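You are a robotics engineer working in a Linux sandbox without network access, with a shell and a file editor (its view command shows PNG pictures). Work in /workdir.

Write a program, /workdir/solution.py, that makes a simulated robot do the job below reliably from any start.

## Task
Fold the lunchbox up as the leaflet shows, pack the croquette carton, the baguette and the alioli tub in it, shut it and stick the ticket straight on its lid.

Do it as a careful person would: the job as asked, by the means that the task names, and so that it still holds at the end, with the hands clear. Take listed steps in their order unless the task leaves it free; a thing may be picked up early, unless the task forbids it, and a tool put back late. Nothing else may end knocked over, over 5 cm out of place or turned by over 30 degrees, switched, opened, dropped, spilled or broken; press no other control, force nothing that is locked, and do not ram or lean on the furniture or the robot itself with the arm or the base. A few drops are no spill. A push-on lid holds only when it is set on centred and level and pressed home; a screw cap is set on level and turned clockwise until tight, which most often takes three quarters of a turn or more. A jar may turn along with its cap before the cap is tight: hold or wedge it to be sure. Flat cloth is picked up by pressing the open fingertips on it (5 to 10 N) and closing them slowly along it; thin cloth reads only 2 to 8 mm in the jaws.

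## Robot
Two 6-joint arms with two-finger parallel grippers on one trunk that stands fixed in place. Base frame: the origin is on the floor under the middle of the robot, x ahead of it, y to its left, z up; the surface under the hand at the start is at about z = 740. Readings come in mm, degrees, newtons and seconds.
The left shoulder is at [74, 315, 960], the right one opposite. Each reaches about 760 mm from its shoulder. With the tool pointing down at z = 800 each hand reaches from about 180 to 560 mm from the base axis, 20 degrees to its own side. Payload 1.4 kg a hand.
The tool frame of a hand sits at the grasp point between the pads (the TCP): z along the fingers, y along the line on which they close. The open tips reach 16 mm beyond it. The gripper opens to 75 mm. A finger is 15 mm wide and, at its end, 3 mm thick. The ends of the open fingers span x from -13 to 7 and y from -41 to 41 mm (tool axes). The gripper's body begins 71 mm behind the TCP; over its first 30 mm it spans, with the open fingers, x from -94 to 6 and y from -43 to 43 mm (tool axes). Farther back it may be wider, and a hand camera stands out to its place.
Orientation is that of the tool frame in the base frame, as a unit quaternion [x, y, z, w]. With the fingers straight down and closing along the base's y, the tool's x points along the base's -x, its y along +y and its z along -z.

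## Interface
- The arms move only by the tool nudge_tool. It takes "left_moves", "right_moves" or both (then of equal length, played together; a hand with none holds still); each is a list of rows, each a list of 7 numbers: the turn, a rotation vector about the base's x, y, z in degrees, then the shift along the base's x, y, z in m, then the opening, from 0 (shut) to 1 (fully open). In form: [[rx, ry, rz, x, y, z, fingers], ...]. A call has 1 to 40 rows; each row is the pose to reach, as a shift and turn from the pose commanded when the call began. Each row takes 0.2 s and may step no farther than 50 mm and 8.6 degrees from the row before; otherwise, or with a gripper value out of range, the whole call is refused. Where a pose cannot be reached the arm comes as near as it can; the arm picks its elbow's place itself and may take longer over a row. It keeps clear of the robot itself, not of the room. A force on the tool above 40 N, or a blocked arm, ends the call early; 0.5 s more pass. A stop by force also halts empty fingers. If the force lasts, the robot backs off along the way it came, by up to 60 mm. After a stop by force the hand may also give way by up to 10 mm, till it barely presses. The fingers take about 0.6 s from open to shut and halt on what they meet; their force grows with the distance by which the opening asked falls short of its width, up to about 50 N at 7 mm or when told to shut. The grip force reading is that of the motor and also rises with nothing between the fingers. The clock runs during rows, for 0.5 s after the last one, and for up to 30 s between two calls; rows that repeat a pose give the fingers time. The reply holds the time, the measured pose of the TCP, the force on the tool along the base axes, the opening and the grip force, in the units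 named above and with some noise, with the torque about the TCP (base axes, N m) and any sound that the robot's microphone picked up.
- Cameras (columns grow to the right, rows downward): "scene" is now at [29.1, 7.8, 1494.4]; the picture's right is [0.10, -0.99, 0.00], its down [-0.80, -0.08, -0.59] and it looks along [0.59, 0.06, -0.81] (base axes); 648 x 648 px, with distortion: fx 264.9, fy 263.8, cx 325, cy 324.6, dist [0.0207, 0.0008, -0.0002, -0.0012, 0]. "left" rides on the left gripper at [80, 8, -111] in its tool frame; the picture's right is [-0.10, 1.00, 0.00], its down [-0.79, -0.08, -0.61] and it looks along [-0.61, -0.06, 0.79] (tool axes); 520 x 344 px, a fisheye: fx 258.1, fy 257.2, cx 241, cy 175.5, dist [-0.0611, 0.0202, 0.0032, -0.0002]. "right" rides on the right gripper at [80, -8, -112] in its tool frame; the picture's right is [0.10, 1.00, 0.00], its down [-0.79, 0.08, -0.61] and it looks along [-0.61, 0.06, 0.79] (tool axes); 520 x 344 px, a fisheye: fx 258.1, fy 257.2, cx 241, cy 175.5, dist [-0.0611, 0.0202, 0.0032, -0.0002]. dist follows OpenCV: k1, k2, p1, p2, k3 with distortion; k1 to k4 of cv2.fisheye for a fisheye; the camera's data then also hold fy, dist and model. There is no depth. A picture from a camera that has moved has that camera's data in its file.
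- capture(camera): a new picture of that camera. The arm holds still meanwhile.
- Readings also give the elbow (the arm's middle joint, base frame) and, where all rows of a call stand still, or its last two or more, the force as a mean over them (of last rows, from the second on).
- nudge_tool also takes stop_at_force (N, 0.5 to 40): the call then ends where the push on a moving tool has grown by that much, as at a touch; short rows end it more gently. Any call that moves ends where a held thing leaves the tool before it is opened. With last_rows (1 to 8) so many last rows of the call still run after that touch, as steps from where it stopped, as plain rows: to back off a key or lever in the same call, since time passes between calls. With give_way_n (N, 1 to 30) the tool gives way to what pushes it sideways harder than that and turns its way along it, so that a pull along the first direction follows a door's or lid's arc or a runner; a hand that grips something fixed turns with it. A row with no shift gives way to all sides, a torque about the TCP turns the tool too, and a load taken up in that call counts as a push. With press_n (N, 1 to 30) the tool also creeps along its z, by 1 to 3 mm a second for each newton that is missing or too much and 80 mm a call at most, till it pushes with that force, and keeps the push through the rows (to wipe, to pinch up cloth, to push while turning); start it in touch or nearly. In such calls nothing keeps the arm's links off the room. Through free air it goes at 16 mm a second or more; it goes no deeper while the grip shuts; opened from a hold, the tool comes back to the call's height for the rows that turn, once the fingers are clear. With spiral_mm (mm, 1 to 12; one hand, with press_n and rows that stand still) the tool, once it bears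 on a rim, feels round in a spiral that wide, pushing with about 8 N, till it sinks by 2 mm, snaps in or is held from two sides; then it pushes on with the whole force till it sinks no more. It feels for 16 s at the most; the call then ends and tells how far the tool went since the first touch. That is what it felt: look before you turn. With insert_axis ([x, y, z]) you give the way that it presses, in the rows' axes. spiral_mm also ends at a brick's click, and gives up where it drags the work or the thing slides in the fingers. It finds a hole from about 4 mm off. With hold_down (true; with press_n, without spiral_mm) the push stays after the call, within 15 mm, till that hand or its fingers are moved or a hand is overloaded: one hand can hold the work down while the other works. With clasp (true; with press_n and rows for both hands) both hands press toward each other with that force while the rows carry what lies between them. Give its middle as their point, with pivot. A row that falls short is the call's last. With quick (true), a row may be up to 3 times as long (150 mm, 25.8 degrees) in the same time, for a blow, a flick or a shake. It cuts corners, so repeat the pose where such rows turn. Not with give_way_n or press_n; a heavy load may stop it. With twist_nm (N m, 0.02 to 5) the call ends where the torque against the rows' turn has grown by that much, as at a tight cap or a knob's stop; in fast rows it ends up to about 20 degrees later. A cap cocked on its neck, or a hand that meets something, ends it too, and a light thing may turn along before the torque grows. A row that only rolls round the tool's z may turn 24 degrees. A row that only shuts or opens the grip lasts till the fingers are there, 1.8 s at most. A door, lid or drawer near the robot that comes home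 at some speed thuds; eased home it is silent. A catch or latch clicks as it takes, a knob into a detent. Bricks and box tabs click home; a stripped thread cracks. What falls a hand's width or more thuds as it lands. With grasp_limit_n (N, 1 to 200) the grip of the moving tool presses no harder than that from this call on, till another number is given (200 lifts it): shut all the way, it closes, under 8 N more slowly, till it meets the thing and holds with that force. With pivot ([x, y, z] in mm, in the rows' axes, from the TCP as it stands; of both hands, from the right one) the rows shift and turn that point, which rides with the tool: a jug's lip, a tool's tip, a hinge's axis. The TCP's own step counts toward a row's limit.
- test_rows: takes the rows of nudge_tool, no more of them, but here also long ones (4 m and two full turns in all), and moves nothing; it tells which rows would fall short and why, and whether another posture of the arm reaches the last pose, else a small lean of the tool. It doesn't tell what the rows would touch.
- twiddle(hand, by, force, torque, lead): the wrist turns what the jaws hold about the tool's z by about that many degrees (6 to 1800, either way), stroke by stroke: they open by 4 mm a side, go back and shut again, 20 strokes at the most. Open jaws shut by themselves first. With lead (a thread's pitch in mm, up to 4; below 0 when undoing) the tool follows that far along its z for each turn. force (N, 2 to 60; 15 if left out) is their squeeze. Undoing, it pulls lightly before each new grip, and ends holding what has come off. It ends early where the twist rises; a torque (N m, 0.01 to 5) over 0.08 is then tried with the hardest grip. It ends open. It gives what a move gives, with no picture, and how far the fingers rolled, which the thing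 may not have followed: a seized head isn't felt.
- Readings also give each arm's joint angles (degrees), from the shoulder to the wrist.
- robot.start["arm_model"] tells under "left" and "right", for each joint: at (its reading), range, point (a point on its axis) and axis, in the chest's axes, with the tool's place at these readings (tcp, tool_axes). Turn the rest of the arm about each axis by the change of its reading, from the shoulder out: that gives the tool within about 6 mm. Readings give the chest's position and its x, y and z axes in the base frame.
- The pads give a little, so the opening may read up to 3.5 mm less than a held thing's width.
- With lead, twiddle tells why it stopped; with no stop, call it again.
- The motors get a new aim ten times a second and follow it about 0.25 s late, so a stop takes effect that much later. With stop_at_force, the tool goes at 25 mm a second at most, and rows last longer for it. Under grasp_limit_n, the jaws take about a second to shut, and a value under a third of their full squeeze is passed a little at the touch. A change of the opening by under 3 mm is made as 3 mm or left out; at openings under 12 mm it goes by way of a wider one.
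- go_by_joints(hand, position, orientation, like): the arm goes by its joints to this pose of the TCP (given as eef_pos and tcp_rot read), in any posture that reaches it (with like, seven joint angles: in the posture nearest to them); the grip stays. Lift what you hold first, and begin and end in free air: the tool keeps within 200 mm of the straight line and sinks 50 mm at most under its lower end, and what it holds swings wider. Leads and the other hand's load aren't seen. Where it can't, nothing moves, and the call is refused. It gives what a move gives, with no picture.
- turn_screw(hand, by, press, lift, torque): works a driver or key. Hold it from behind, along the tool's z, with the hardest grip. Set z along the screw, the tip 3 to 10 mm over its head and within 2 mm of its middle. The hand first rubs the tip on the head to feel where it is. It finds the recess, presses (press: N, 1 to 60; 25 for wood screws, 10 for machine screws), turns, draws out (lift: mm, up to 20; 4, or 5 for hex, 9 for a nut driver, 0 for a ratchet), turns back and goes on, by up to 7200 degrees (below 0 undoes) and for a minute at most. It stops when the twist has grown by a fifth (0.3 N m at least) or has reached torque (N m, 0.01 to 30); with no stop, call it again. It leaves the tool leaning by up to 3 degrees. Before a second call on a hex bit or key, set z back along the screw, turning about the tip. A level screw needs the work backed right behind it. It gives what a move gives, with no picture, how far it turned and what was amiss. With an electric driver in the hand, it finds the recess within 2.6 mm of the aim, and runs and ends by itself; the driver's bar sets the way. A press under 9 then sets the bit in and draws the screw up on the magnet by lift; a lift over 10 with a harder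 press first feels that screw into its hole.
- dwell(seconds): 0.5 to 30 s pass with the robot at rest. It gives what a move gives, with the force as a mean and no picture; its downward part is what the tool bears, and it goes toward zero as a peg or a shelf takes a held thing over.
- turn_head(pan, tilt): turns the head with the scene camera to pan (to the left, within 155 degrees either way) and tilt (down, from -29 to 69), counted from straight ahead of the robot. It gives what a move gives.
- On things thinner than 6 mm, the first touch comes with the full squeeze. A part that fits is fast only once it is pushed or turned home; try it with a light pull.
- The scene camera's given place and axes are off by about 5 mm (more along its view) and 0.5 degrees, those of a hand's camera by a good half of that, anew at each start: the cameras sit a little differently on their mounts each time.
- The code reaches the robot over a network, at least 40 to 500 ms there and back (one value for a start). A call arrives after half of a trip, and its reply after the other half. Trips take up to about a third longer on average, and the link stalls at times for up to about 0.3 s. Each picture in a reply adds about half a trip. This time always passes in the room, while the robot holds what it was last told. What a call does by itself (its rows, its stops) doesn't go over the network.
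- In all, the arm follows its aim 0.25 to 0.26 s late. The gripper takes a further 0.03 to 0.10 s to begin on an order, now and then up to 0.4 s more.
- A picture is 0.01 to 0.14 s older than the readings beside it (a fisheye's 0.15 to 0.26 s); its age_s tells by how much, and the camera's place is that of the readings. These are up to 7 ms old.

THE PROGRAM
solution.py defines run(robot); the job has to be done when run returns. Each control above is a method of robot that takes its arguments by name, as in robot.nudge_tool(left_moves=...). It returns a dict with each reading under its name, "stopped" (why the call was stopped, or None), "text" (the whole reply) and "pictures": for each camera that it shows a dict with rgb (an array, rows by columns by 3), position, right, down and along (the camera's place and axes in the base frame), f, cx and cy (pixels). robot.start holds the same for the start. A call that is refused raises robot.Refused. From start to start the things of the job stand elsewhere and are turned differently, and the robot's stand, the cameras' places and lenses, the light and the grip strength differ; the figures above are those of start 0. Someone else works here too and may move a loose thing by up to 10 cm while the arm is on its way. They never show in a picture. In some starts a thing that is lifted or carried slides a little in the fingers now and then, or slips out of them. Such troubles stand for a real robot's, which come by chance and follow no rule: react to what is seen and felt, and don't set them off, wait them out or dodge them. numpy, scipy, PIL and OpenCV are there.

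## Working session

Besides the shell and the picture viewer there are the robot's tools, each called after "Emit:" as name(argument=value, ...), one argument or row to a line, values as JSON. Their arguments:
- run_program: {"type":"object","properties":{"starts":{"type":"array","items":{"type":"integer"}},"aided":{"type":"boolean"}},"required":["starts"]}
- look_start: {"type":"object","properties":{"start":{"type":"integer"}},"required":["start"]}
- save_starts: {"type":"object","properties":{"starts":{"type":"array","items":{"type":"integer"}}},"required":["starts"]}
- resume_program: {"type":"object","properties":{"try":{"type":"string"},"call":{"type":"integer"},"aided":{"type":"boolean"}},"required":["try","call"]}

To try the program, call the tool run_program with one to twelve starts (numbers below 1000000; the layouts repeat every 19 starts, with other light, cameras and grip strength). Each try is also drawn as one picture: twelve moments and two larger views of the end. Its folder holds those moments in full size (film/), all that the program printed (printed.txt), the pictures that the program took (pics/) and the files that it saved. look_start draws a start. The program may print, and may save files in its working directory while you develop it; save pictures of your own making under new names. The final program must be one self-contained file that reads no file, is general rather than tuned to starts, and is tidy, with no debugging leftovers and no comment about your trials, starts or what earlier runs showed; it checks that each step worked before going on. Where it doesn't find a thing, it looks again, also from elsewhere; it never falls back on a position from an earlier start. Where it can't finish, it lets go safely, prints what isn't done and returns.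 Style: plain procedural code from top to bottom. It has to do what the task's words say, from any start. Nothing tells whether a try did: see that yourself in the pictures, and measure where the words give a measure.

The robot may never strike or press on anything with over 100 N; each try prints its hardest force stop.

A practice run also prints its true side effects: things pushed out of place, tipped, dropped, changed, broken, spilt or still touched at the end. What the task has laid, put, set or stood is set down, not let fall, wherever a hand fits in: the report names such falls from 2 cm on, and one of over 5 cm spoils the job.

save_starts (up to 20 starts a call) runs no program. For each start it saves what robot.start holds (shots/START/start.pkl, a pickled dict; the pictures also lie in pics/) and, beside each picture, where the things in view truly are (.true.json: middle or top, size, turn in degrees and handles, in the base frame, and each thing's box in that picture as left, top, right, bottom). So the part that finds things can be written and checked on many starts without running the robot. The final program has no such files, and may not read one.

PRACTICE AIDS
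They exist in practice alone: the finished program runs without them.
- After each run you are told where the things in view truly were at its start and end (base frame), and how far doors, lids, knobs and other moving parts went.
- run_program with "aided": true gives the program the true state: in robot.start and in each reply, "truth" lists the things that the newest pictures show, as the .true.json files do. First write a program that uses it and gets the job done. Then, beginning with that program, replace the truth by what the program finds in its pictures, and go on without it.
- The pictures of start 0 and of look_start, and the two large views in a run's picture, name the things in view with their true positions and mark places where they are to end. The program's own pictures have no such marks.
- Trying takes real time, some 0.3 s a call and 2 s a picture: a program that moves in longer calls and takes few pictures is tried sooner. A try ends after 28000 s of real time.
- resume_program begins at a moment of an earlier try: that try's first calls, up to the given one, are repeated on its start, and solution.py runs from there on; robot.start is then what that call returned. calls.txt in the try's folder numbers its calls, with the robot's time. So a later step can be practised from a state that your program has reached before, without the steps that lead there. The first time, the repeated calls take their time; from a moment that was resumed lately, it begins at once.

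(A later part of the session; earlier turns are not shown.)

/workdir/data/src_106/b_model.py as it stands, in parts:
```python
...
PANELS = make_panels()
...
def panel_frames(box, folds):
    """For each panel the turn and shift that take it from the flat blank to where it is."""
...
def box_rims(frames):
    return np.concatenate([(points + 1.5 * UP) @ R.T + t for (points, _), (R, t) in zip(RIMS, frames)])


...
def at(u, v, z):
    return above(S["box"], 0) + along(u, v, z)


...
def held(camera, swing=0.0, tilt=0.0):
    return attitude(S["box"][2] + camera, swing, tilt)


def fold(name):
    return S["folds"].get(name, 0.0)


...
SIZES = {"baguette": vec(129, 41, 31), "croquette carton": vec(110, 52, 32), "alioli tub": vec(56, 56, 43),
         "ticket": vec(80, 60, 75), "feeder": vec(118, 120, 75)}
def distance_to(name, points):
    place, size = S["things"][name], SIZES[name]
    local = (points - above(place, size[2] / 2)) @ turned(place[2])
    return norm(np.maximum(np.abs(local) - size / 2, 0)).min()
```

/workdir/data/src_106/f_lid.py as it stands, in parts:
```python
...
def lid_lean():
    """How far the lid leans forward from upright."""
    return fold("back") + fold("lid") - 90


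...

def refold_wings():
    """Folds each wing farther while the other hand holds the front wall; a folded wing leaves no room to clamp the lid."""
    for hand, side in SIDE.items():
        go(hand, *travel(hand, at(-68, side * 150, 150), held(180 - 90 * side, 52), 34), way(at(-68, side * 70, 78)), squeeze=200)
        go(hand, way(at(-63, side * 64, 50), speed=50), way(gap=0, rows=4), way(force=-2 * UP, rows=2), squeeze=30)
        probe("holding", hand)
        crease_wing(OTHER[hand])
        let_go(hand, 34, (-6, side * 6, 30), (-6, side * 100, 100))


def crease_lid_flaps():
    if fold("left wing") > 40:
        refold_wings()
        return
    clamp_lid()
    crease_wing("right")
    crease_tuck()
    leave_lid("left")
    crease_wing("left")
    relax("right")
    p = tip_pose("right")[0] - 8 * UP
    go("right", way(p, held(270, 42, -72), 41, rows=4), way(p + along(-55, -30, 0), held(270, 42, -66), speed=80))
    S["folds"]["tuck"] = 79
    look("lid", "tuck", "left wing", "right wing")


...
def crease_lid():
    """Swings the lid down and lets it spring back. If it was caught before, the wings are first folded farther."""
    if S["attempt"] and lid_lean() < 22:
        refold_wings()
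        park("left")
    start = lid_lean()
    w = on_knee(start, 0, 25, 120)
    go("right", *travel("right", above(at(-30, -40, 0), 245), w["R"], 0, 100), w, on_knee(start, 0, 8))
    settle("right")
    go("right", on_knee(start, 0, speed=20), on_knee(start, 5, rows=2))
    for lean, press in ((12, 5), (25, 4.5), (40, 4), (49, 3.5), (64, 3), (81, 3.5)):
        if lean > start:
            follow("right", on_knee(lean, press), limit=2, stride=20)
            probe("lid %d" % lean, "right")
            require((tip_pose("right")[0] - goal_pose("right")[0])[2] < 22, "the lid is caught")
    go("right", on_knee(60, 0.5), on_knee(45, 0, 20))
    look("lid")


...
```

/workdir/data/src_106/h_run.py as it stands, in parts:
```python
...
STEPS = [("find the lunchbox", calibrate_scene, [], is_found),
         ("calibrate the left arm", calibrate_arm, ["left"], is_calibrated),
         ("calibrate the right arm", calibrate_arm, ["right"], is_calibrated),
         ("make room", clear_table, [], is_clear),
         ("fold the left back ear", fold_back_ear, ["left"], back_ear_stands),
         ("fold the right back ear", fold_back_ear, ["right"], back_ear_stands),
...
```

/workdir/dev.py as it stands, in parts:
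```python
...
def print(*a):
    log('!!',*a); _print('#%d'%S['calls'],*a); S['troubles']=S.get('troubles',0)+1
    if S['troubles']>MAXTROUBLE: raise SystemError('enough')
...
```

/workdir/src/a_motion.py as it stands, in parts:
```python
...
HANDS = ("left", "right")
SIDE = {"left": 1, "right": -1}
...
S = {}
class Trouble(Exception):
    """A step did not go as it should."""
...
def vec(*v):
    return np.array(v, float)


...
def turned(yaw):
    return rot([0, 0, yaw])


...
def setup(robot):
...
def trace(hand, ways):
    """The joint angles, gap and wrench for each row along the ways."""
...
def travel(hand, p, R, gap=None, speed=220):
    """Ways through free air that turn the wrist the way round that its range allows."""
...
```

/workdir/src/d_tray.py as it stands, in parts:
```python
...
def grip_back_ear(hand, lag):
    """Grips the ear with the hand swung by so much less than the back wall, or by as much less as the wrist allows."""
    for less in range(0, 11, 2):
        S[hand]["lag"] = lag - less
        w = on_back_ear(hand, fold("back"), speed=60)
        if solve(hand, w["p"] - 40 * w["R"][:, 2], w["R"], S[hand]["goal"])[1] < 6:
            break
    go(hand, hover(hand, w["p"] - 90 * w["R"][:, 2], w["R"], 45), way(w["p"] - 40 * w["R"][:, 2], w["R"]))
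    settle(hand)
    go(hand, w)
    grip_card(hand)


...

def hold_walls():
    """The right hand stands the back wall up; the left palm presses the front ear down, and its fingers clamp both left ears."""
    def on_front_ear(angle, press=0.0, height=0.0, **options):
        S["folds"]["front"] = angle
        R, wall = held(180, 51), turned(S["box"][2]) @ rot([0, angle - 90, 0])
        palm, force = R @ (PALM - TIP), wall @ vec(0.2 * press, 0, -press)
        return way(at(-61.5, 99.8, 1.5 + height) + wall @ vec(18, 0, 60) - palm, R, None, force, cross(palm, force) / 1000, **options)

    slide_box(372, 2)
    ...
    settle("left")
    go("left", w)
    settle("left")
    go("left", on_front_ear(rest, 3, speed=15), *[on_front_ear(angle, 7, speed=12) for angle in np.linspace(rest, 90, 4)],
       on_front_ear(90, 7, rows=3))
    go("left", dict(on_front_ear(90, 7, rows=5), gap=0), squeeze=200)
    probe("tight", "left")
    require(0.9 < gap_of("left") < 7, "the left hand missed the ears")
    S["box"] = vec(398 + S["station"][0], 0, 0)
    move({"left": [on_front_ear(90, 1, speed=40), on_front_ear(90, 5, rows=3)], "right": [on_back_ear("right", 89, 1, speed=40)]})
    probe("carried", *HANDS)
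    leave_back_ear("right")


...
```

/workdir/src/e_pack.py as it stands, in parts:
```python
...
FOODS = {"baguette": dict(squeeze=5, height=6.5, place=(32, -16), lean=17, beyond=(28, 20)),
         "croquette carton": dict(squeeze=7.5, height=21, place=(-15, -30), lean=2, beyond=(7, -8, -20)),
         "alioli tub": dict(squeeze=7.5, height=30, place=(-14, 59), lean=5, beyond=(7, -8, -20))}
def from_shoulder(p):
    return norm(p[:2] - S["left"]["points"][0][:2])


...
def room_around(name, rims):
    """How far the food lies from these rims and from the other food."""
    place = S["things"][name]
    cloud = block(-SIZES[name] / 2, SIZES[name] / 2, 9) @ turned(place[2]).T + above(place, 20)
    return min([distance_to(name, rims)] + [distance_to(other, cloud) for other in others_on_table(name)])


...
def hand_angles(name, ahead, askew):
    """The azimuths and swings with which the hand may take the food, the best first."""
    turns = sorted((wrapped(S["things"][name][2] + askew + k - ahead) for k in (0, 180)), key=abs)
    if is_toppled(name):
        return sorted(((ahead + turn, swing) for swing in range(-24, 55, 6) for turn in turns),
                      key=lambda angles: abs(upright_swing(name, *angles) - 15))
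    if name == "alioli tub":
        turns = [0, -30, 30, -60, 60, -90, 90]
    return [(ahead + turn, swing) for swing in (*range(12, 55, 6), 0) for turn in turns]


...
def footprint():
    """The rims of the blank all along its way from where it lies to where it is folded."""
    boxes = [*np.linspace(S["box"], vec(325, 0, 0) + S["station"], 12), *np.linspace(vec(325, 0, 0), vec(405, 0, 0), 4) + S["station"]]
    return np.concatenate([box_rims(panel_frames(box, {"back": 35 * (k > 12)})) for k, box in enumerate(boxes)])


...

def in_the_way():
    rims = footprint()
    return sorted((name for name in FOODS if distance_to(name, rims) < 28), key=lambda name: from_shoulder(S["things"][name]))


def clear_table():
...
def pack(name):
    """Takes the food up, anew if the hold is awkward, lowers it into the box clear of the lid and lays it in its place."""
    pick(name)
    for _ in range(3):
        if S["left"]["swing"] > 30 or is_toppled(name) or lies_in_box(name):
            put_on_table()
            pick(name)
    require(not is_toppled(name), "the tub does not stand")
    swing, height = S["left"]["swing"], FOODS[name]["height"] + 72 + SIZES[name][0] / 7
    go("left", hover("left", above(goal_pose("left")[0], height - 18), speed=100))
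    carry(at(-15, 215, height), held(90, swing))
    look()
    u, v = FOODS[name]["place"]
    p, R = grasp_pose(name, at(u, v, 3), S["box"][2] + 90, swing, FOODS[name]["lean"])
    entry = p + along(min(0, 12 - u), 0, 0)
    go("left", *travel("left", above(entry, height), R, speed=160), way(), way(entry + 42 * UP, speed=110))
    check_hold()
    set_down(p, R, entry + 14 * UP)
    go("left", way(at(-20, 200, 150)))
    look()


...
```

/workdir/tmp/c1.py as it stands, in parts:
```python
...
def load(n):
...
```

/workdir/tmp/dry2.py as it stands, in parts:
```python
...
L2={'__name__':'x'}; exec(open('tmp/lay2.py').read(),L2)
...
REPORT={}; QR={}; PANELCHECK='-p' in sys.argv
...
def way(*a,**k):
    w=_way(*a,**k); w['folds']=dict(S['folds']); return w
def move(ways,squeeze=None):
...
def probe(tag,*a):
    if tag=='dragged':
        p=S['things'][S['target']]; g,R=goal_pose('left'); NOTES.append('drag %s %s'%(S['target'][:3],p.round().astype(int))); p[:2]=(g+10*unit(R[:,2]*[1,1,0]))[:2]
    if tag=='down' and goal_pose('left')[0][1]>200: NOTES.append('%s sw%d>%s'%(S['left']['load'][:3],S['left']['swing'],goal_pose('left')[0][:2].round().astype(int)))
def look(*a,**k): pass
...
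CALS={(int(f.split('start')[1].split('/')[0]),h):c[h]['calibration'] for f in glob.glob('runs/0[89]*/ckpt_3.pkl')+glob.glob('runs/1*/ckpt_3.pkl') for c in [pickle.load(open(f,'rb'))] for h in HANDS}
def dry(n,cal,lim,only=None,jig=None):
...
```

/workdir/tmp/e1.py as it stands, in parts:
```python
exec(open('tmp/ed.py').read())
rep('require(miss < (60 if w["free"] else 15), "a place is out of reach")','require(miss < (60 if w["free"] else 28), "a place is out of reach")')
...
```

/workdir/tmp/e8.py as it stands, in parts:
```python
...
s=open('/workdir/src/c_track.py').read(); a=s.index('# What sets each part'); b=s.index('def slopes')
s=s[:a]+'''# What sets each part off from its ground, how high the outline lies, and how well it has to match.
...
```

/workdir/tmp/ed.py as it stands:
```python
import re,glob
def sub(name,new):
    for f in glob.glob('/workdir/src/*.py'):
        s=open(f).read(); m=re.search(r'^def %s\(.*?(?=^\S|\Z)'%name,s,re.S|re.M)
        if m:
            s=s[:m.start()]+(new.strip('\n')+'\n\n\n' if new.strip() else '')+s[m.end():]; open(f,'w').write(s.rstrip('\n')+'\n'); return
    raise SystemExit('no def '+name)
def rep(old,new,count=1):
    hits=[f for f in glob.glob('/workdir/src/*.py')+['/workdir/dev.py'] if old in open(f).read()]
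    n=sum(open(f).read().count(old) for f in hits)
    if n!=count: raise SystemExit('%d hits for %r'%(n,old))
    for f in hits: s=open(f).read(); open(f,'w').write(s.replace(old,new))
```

```bash
cd /workdir && cat > tmp/t45.py <<'E'
import pickle,glob,numpy as np
np.set_printoptions(precision=0,suppress=True,linewidth=200)
for st in (14,17,18,19,20):
    X=[]
    for f in sorted(glob.glob('runs/10[06]_*/ckpt_%d.pkl'%st)+glob.glob('runs/09[48]_*/ckpt_%d.pkl'%st)):
        c=pickle.load(open(f,'rb')); X.append(c['box']-(398+c['station'][0],0,0))
    X=np.array(X); print(st,len(X),*['%s..%s'%(np.sort(X[:,i])[:3],np.sort(X[:,i])[-3:]) for i in range(3)],'mean',X.mean(0))
E
python3 tmp/t45.py; sed -n '/^def look(/,/^def survey/p' src/c_track.py
```

```text
14 43 [-1. -1. -1.]..[5. 5. 7.] [-18.  -7.  -5.]..[7. 7. 8.] [-5. -2. -2.]..[1. 1. 1.] mean [ 1. -1.  0.]
17 37 [-1. -1. -1.]..[ 4.  7. 28.] [-18. -10.  -8.]..[4. 6. 7.] [-5. -2. -1.]..[ 1.  1. 14.] mean [ 2. -2.  1.]
18 36 [-1. -0.  1.]..[ 9.  9. 16.] [-15.  -6.  -5.]..[ 7.  9. 12.] [-3. -1. -0.]..[3. 3. 3.] mean [5. 1. 1.]
19 35 [-3. -2. -1.]..[ 8. 16. 18.] [-16.  -8.  -5.]..[ 6.  6. 11.] [-3. -1. -1.]..[2. 2. 3.] mean [ 5. -0.  1.]
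20 35 [-13. -12. -10.]..[ 9. 11. 18.] [-16.  -8.  -6.]..[6. 6. 8.] [-4. -3. -1.]..[3. 3. 3.] mean [-2. -1.  1.]
def look(*names, leeway=25):
    """Sees where the lunchbox is and how far the named panels are folded. Half folded, it may tip back unless it is held down."""
    before = S["box"]
    tipping = fold("back") > 15 and fold("right outer") < 80 and all(S[hand]["force"][2] > -4 for hand in HANDS)
    accept(fit_views(take_views(), ("base",) * int(tipping) + names, 1))
    require(norm(S["box"] - before) < leeway, "the lunchbox has moved")


def survey():
```

```bash
cd /workdir && cat > tmp/e2.py <<'E'
exec(open('tmp/ed.py').read())
s=open('src/d_tray.py').read()
s+='''

def square_tray():
    """If the open tray has been pushed away from where it was folded, takes it back there by both side walls."""
    def on_wall(hand, height, **options):
        return way(at(-28, SIDE[hand] * 99.8, height), held(180, 30), **options)

    if lid_lean() > 22 or np.all(np.abs(S["box"] - tray_place()) < (20, 25, 4.5)):
        return
    move({hand: travel(hand, at(-50, SIDE[hand] * 110, 140), held(180, 30), 28) for hand in HANDS}, 200)
    look()
    move({hand: [on_wall(hand, 76), on_wall(hand, 52, speed=30), way(), way(gap=0, rows=4)] for hand in HANDS}, 30)
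    probe("gripped", *HANDS)
    S["box"] = tray_place()
    move({hand: [on_wall(hand, 52, speed=30), way(rows=2), way(gap=28, rows=3)] for hand in HANDS})
    probe("squared", *HANDS)
    move({hand: [on_wall(hand, 76, speed=50), way(at(-50, SIDE[hand] * 130, 170))] for hand in HANDS}, 200)
    look()
'''
open('src/d_tray.py','w').write(s)
rep('''    S["box"] = vec(398 + S["station"][0], 0, 0)
''','''    S["box"] = tray_place()
''')
rep('''def hold_walls():''','''def tray_place():
    return vec(398 + S["station"][0], 0, 0)


def hold_walls():''')
rep('''    """Takes the food up, anew if the hold is awkward, lowers it into the box clear of the lid and lays it in its place."""
''','''    """Takes the food up, anew if the hold is awkward, lowers it into the box clear of the lid and lays it in its place."""
    square_tray()
''')
rep('''def crease_lid_flaps():
''','''def crease_lid_flaps():
    square_tray()
''')
rep('''    if S["attempt"] and lid_lean() < 22:
''','''    if S["attempt"] and lid_lean() < 22:
        square_tray()
''')
E
python3 tmp/e2.py && cat > tmp/t46.py <<'E'
import sys; sys.argv=['x','-p']
__name__='x'; exec(open('tmp/dry2.py').read())
def st():
    S['folds'].update(F); S['shown']=dict(S['folds']); S['attempt']=1; S['packed']=list(FOODS); S['box']=vec(*BOX); FN()
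STEPS[18]=('x',st,[],None)
for FN,F in ((square_tray,{'lid':0}),(square_tray,{'lid':11,'tuck':75,'left wing':80,'right wing':80}),(crease_lid_flaps,{'lid':0})):
  for cal,BOX in ((134,(428,-10,14)),(55,(372,0,-8))): dry(9,cal,5,[18],lambda:S.update(station=vec(0,0,0)))
D=pickle.load(open('runs/106_start126/data.pkl','rb'))
for dx in (0,14):
    S.update(pickle.loads(pickle.dumps(D['events'][35]['after']))); S.update(shown=dict(S['folds']),t=0); REPORT.clear(); S['box'][0]+=dx
    hold_walls(); print(S['right']['lag'],[(k,round(v[0]),*v[1]) for k,v in REPORT.items() if v[0]<8])
E
OMP_NUM_THREADS=1 python3 tmp/t46.py | sed 's/np.str_//g; s/array//g' | cut -c1-700
```

```text
L9 s18 t16 l left front ear 0 finger [-28. 100.  52.] | l left outer 0 finger [-27.  96.  52.] | l left top 0 finger [-28. 100.  52.] | l left inner 0 finger [-27.  96.  52.] | r lid 0 rail [  21. -112.   52.] | r right front ear 0 finger [ -28. -100.   52.] | r right outer 0 finger [  10. -109.   52.] | r right top 0 finger [ -28. -100.   52.] | r right inner 0 finger [ -12. -104.   52.] | r right wing 0 rail [  21. -112.   52.]
L9 s18 t15 l left front ear 0 finger [-28. 100.  52.] | l left outer 0 finger [-36. 102.  52.] | l left top 0 finger [-28. 100.  52.] | l left inner 0 finger [-36. 102.  52.] | r PLATE -3 cam [ -28. -100.   52.] | r front 0 finger [-51. -97.  52.] | r right front ear 0 finger [ -28. -100.   52.] | r right outer 0 finger [-51. -97.  52.] | r right top 0 finger [ -28. -100.   52.] | r right inner 0 finger [-45. -98.  52.]
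L9 s18 t16 l tuck 0 rail [-28. 100.  62.] | l left front ear 0 finger [-28. 100.  52.] | l left outer 0 finger [-27.  96.  52.] | l left top 0 finger [-28. 100.  52.] | l left inner 0 finger [-27.  96.  52.] | l left wing 0 finger [-28. 100.  52.] | r lid 0 finger [  21. -112.   52.] | r tuck 0 rail [ -28. -100.   58.] | r right front ear 0 finger [ -28. -100.   52.] | r right outer 0 finger [  10. -109.   52.] | r right top 0 finger [ -28. -100.   52.] | r right inner 0 finger [ -12. -104.   52.] | r right wing 0 finger [ -28. -100.   52.]
L9 s18 t15 l tuck 0 rail [-28. 100.  62.] | l left front ear 0 finger [-28. 100.  52.] | l left outer 0 finger [-36. 102.  52.] | l left top 0 finger [-28. 100.  52.] | l left inner 0 finger [-36. 102.  52.] | l left wing 0 finger [-28. 100.  52.] | r PLATE -3 cam [ -28. -100.   52.] | r front 0 finger [-51. -97.  52.] | r tuck 0 rail [ -28. -100.   62.] | r right front ear 0 finger [ -28. -100.   52.] | r right outer 0 finger [-51. -97.  52.] | r right top 0 finger [ -28. -100.   52.] | r right inner 0 finger [-45. -98.  52.] | r right wing 0 finger [ -28. -100.   52.]
L9 s18 t131 l lid 0 finger [ 62.  79. 110.] | l left front ear 0 finger [-28. 100.  52.] | l left outer 0 finger [-27.  96.  52.] | l left top 0 finger [-28. 100.  52.] | l left inner 0 finger [-27.  96.  52.] | l left wing 0 finger [ 62.  79. 110.] | r lid 0 rail [  21. -112.   52.] | r tuck 0 finger [ 62.  10. 201.] | r right front ear 0 finger [ -28. -100.   52.] | r right outer 0 finger [  10. -109.   52.] | r right top 0 finger [ -28. -100.   52.] | r right inner 0 finger [ -12. -104.   52.] | r right wing 0 rail [  21. -112.   52.]
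L9 s18 t129 l lid 0 finger [ 62.  79. 110.] | l left front ear 0 finger [-28. 100.  52.] | l left outer 0 finger [-36. 102.  52.] | l left top 0 finger [-28. 100.  52.] | l left inner 0 finger [-36. 102.  52.] | l left wing 0 finger [ 62.  79. 110.] | r PLATE -3 cam [ -28. -100.   52.] | r front 0 finger [-51. -97.  52.] | r lid 0 finger [ 54. -60. 132.] | r tuck 0 finger [ 62.  10. 201.] | r right front ear 0 finger [ -28. -100.   52.] | r right outer 0 finger [-51. -97.  52.] | r right top 0 finger [ -28. -100.   52.] | r right inner 0 finger [-45. -98.  52.] | r right wing 0 finger [  74. -122.  132.]
32 [(('right', 'right front ear'), 0, ('finger'), ([ 19., -99.,  35.])), (('right', 'right back ear'), 0, ('finger'), ([ 32., -99.,  35.])), (('left', 'front'), 6, ('rail'), ([ 19., 100.,  12.])), (('left', 'left front ear'), 0, ('rail'), ([  6., 100.,  14.])), (('left', 'left back ear'), 0, ('finger'), ([ 19., 100.,  12.])), (('left', 'left outer'), 0, ('finger'), ([ 26., 100.,  12.]))]
30 [(('right', 'right front ear'), 1, ('finger'), ([ 32., -99.,  35.])), (('right', 'right back ear'), 0, ('finger'), ([ 32., -99.,  35.])), (('left', 'front'), 6, ('rail'), ([ 22., 100.,  12.])), (('left', 'left front ear'), 0, ('rail'), ([  6., 100.,  14.])), (('left', 'left back ear'), 0, ('finger'), ([ 22., 100.,  12.])), (('left', 'left outer'), 0, ('finger'), ([ 26., 100.,  12.]))]
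```

```bash
cd /workdir && cat > tmp/e3.py <<'E'
exec(open('tmp/ed.py').read())
rep('''        square_tray()
        refold_wings()''','''        refold_wings()''')
rep('at(-28, SIDE[hand] * 99.8, height)','at(-12, SIDE[hand] * 99.8, height)')
rep('if lid_lean() > 22 or np.all(','if fold("right wing") > 30 or np.all(')
rep('at(-50, SIDE[hand] * 110, 140)','at(-35, SIDE[hand] * 110, 140)')
rep('at(-50, SIDE[hand] * 130, 170)','at(-35, SIDE[hand] * 130, 170)')
rep('range(0, 11, 2):\n        S[hand]["lag"]','range(0, 7, 2):\n        S[hand]["lag"]')
E
python3 tmp/e3.py && cat > tmp/mc.py <<'E'
# Monte Carlo: someone moves a food at its first approach
import sys,time,io,contextlib; ARG=sys.argv[1:]; sys.argv=['x']
__name__='x'; exec(open('tmp/dry2.py').read())
rng=np.random.default_rng(int(ARG[0]))
def move(ways,squeeze=None):
    for h,ws in ways.items():
        st=trace(h,ws); S[h].update(goal=st[-1][0],q=st[-1][0],gap=st[-1][1],aim=st[-1][0])
def spot(hand,name):
    S['target']=name
    if name==VICTIM and not S.get('moved'):
        old=S['things'][name]; rims=box_rims(panel_frames(S['box'],S['folds']))
        for _ in range(50):
            S['things'][name]=old+turned(rng.uniform(0,360))@vec(rng.uniform(50,100),0,rng.uniform(-20,20))
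            if room_around(name,rims)>10 and S['things'][name][0]>250 and S['things'][name][1]<560: break
        S['moved']=(name[:3],S['step'],old.round(),S['things'][name].round()); raise Trouble('moved')
cals=sorted({c for c,h in CALS}); bad=0; t0=time.time(); N=0
while time.time()-t0<float(ARG[1]):
    N+=1; n=int(rng.integers(19)); cal=int(rng.choice(cals)); VICTIM=list(FOODS)[rng.integers(3)]; NOTES=[]
    S.clear(); setup(types.SimpleNamespace(start=pickle.load(open(f'shots/{cal%19}/start.pkl','rb')),dwell=lambda **k:None))
    for h in HANDS: S[h]['calibration']=CALS[cal,h]
    T=L2['things'](n); S.update(box=vec(*T['lunchbox']['centre'][:2],T['lunchbox']['yaw']+90),shown={},t=0,attempt=0)
    for k in SIZES: t=T['label feeder' if k=='feeder' else k]; S['things'][k]=vec(*t['centre'][:2],t['yaw']+90*(k in('ticket','feeder')))
    for i in (3,14,15,16):
        task,step,args,done=STEPS[i]; S['step']=i; err=None
        if i==14: S['folds']={k:90 for k in PANELS if k not in('base','lid','tuck') and 'wing' not in k}; S['box']=tray_place()
        for a in range(3):
            try: step(*args); err=None; break
            except Trouble as e: err=str(e); S['left']['load']=None; NOTES.append(err)
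        if err or i==3 and in_the_way(): bad+=1; print('L%d cal%d s%d'%(n,cal,i),err,S.get('moved'),[S['things'][k].round() for k in FOODS],flush=True); break
        if i>3: S['packed'].append(args[0])
print(bad,'of',N)
E
(OMP_NUM_THREADS=1 python3 tmp/mc.py 1 420 > tmp/mc1.txt 2>&1 & OMP_NUM_THREADS=1 python3 tmp/mc.py 2 420 > tmp/mc2.txt 2>&1; wait); cat tmp/mc1.txt tmp/mc2.txt | sed 's/array//g' | cut -c1-250
```

```text
L8 cal128 s3 the fingers cannot get at the croquette carton ('cro', 3, ([ 712.,  230., -166.]), ([ 759.,  165., -154.])) [([350., 500.,   0.]), ([ 759.,  165., -154.]), ([500., 500.,   0.])]
1 of 144
L8 cal55 s3 the fingers cannot get at the croquette carton ('cro', 3, ([ 712.,  230., -166.]), ([ 764.,  153., -150.])) [([350., 500.,   0.]), ([ 764.,  153., -150.]), ([500., 500.,   0.])]
L17 cal22 s14 the fingers cannot get at the baguette ('bag', 14, ([318., 436.,  63.]), ([265., 380.,  59.])) [([265., 380.,  59.]), ([500., 260.,   0.]), ([500., 440.,   0.])]
L17 cal8 s14 the fingers cannot get at the baguette ('bag', 14, ([318., 436.,  63.]), ([253., 394.,  64.])) [([253., 394.,  64.]), ([380., 500.,   0.]), ([500., 260.,   0.])]
3 of 143
```

```bash
cd /workdir && cat > tmp/e4.py <<'E'
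exec(open('tmp/ed.py').read())
rep('for swing in (*range(12, 55, 6), 0) for','for swing in (*range(12, 55, 6), 0, -12) for')
rep('if S["left"]["swing"] > 30 or is_toppled','if not 0 <= S["left"]["swing"] <= 30 or is_toppled')
sub('in_the_way','''def in_the_way():
    """The food that lies too near the blank's way, the nearest first. Where food could not be moved, less room has to do."""
    rims, room = footprint(), min(28, 40 - 5 * S["attempt"])
    return sorted((name for name in FOODS if distance_to(name, rims) < room), key=lambda name: from_shoulder(S["things"][name]))
''')
E
python3 tmp/e4.py && sed -i 's/for a in range(3):/for a in range(8):\n            S["attempt"]=a/' tmp/mc.py && (OMP_NUM_THREADS=1 python3 tmp/mc.py 3 330 > tmp/mc1.txt 2>&1 & OMP_NUM_THREADS=1 python3 tmp/mc.py 2 330 > tmp/mc2.txt 2>&1; wait); cat tmp/mc1.txt tmp/mc2.txt | sed 's/array//g' | cut -c1-250; python3 mk.py
```

```text
L13 cal58 s3 the fingers cannot get at the baguette ('bag', 3, ([639.,  89., 174.]), ([676.,  35., 184.])) [([676.,  35., 184.]), ([500., 500.,   0.]), ([350., 500.,   0.])]
1 of 98
0 of 110
```

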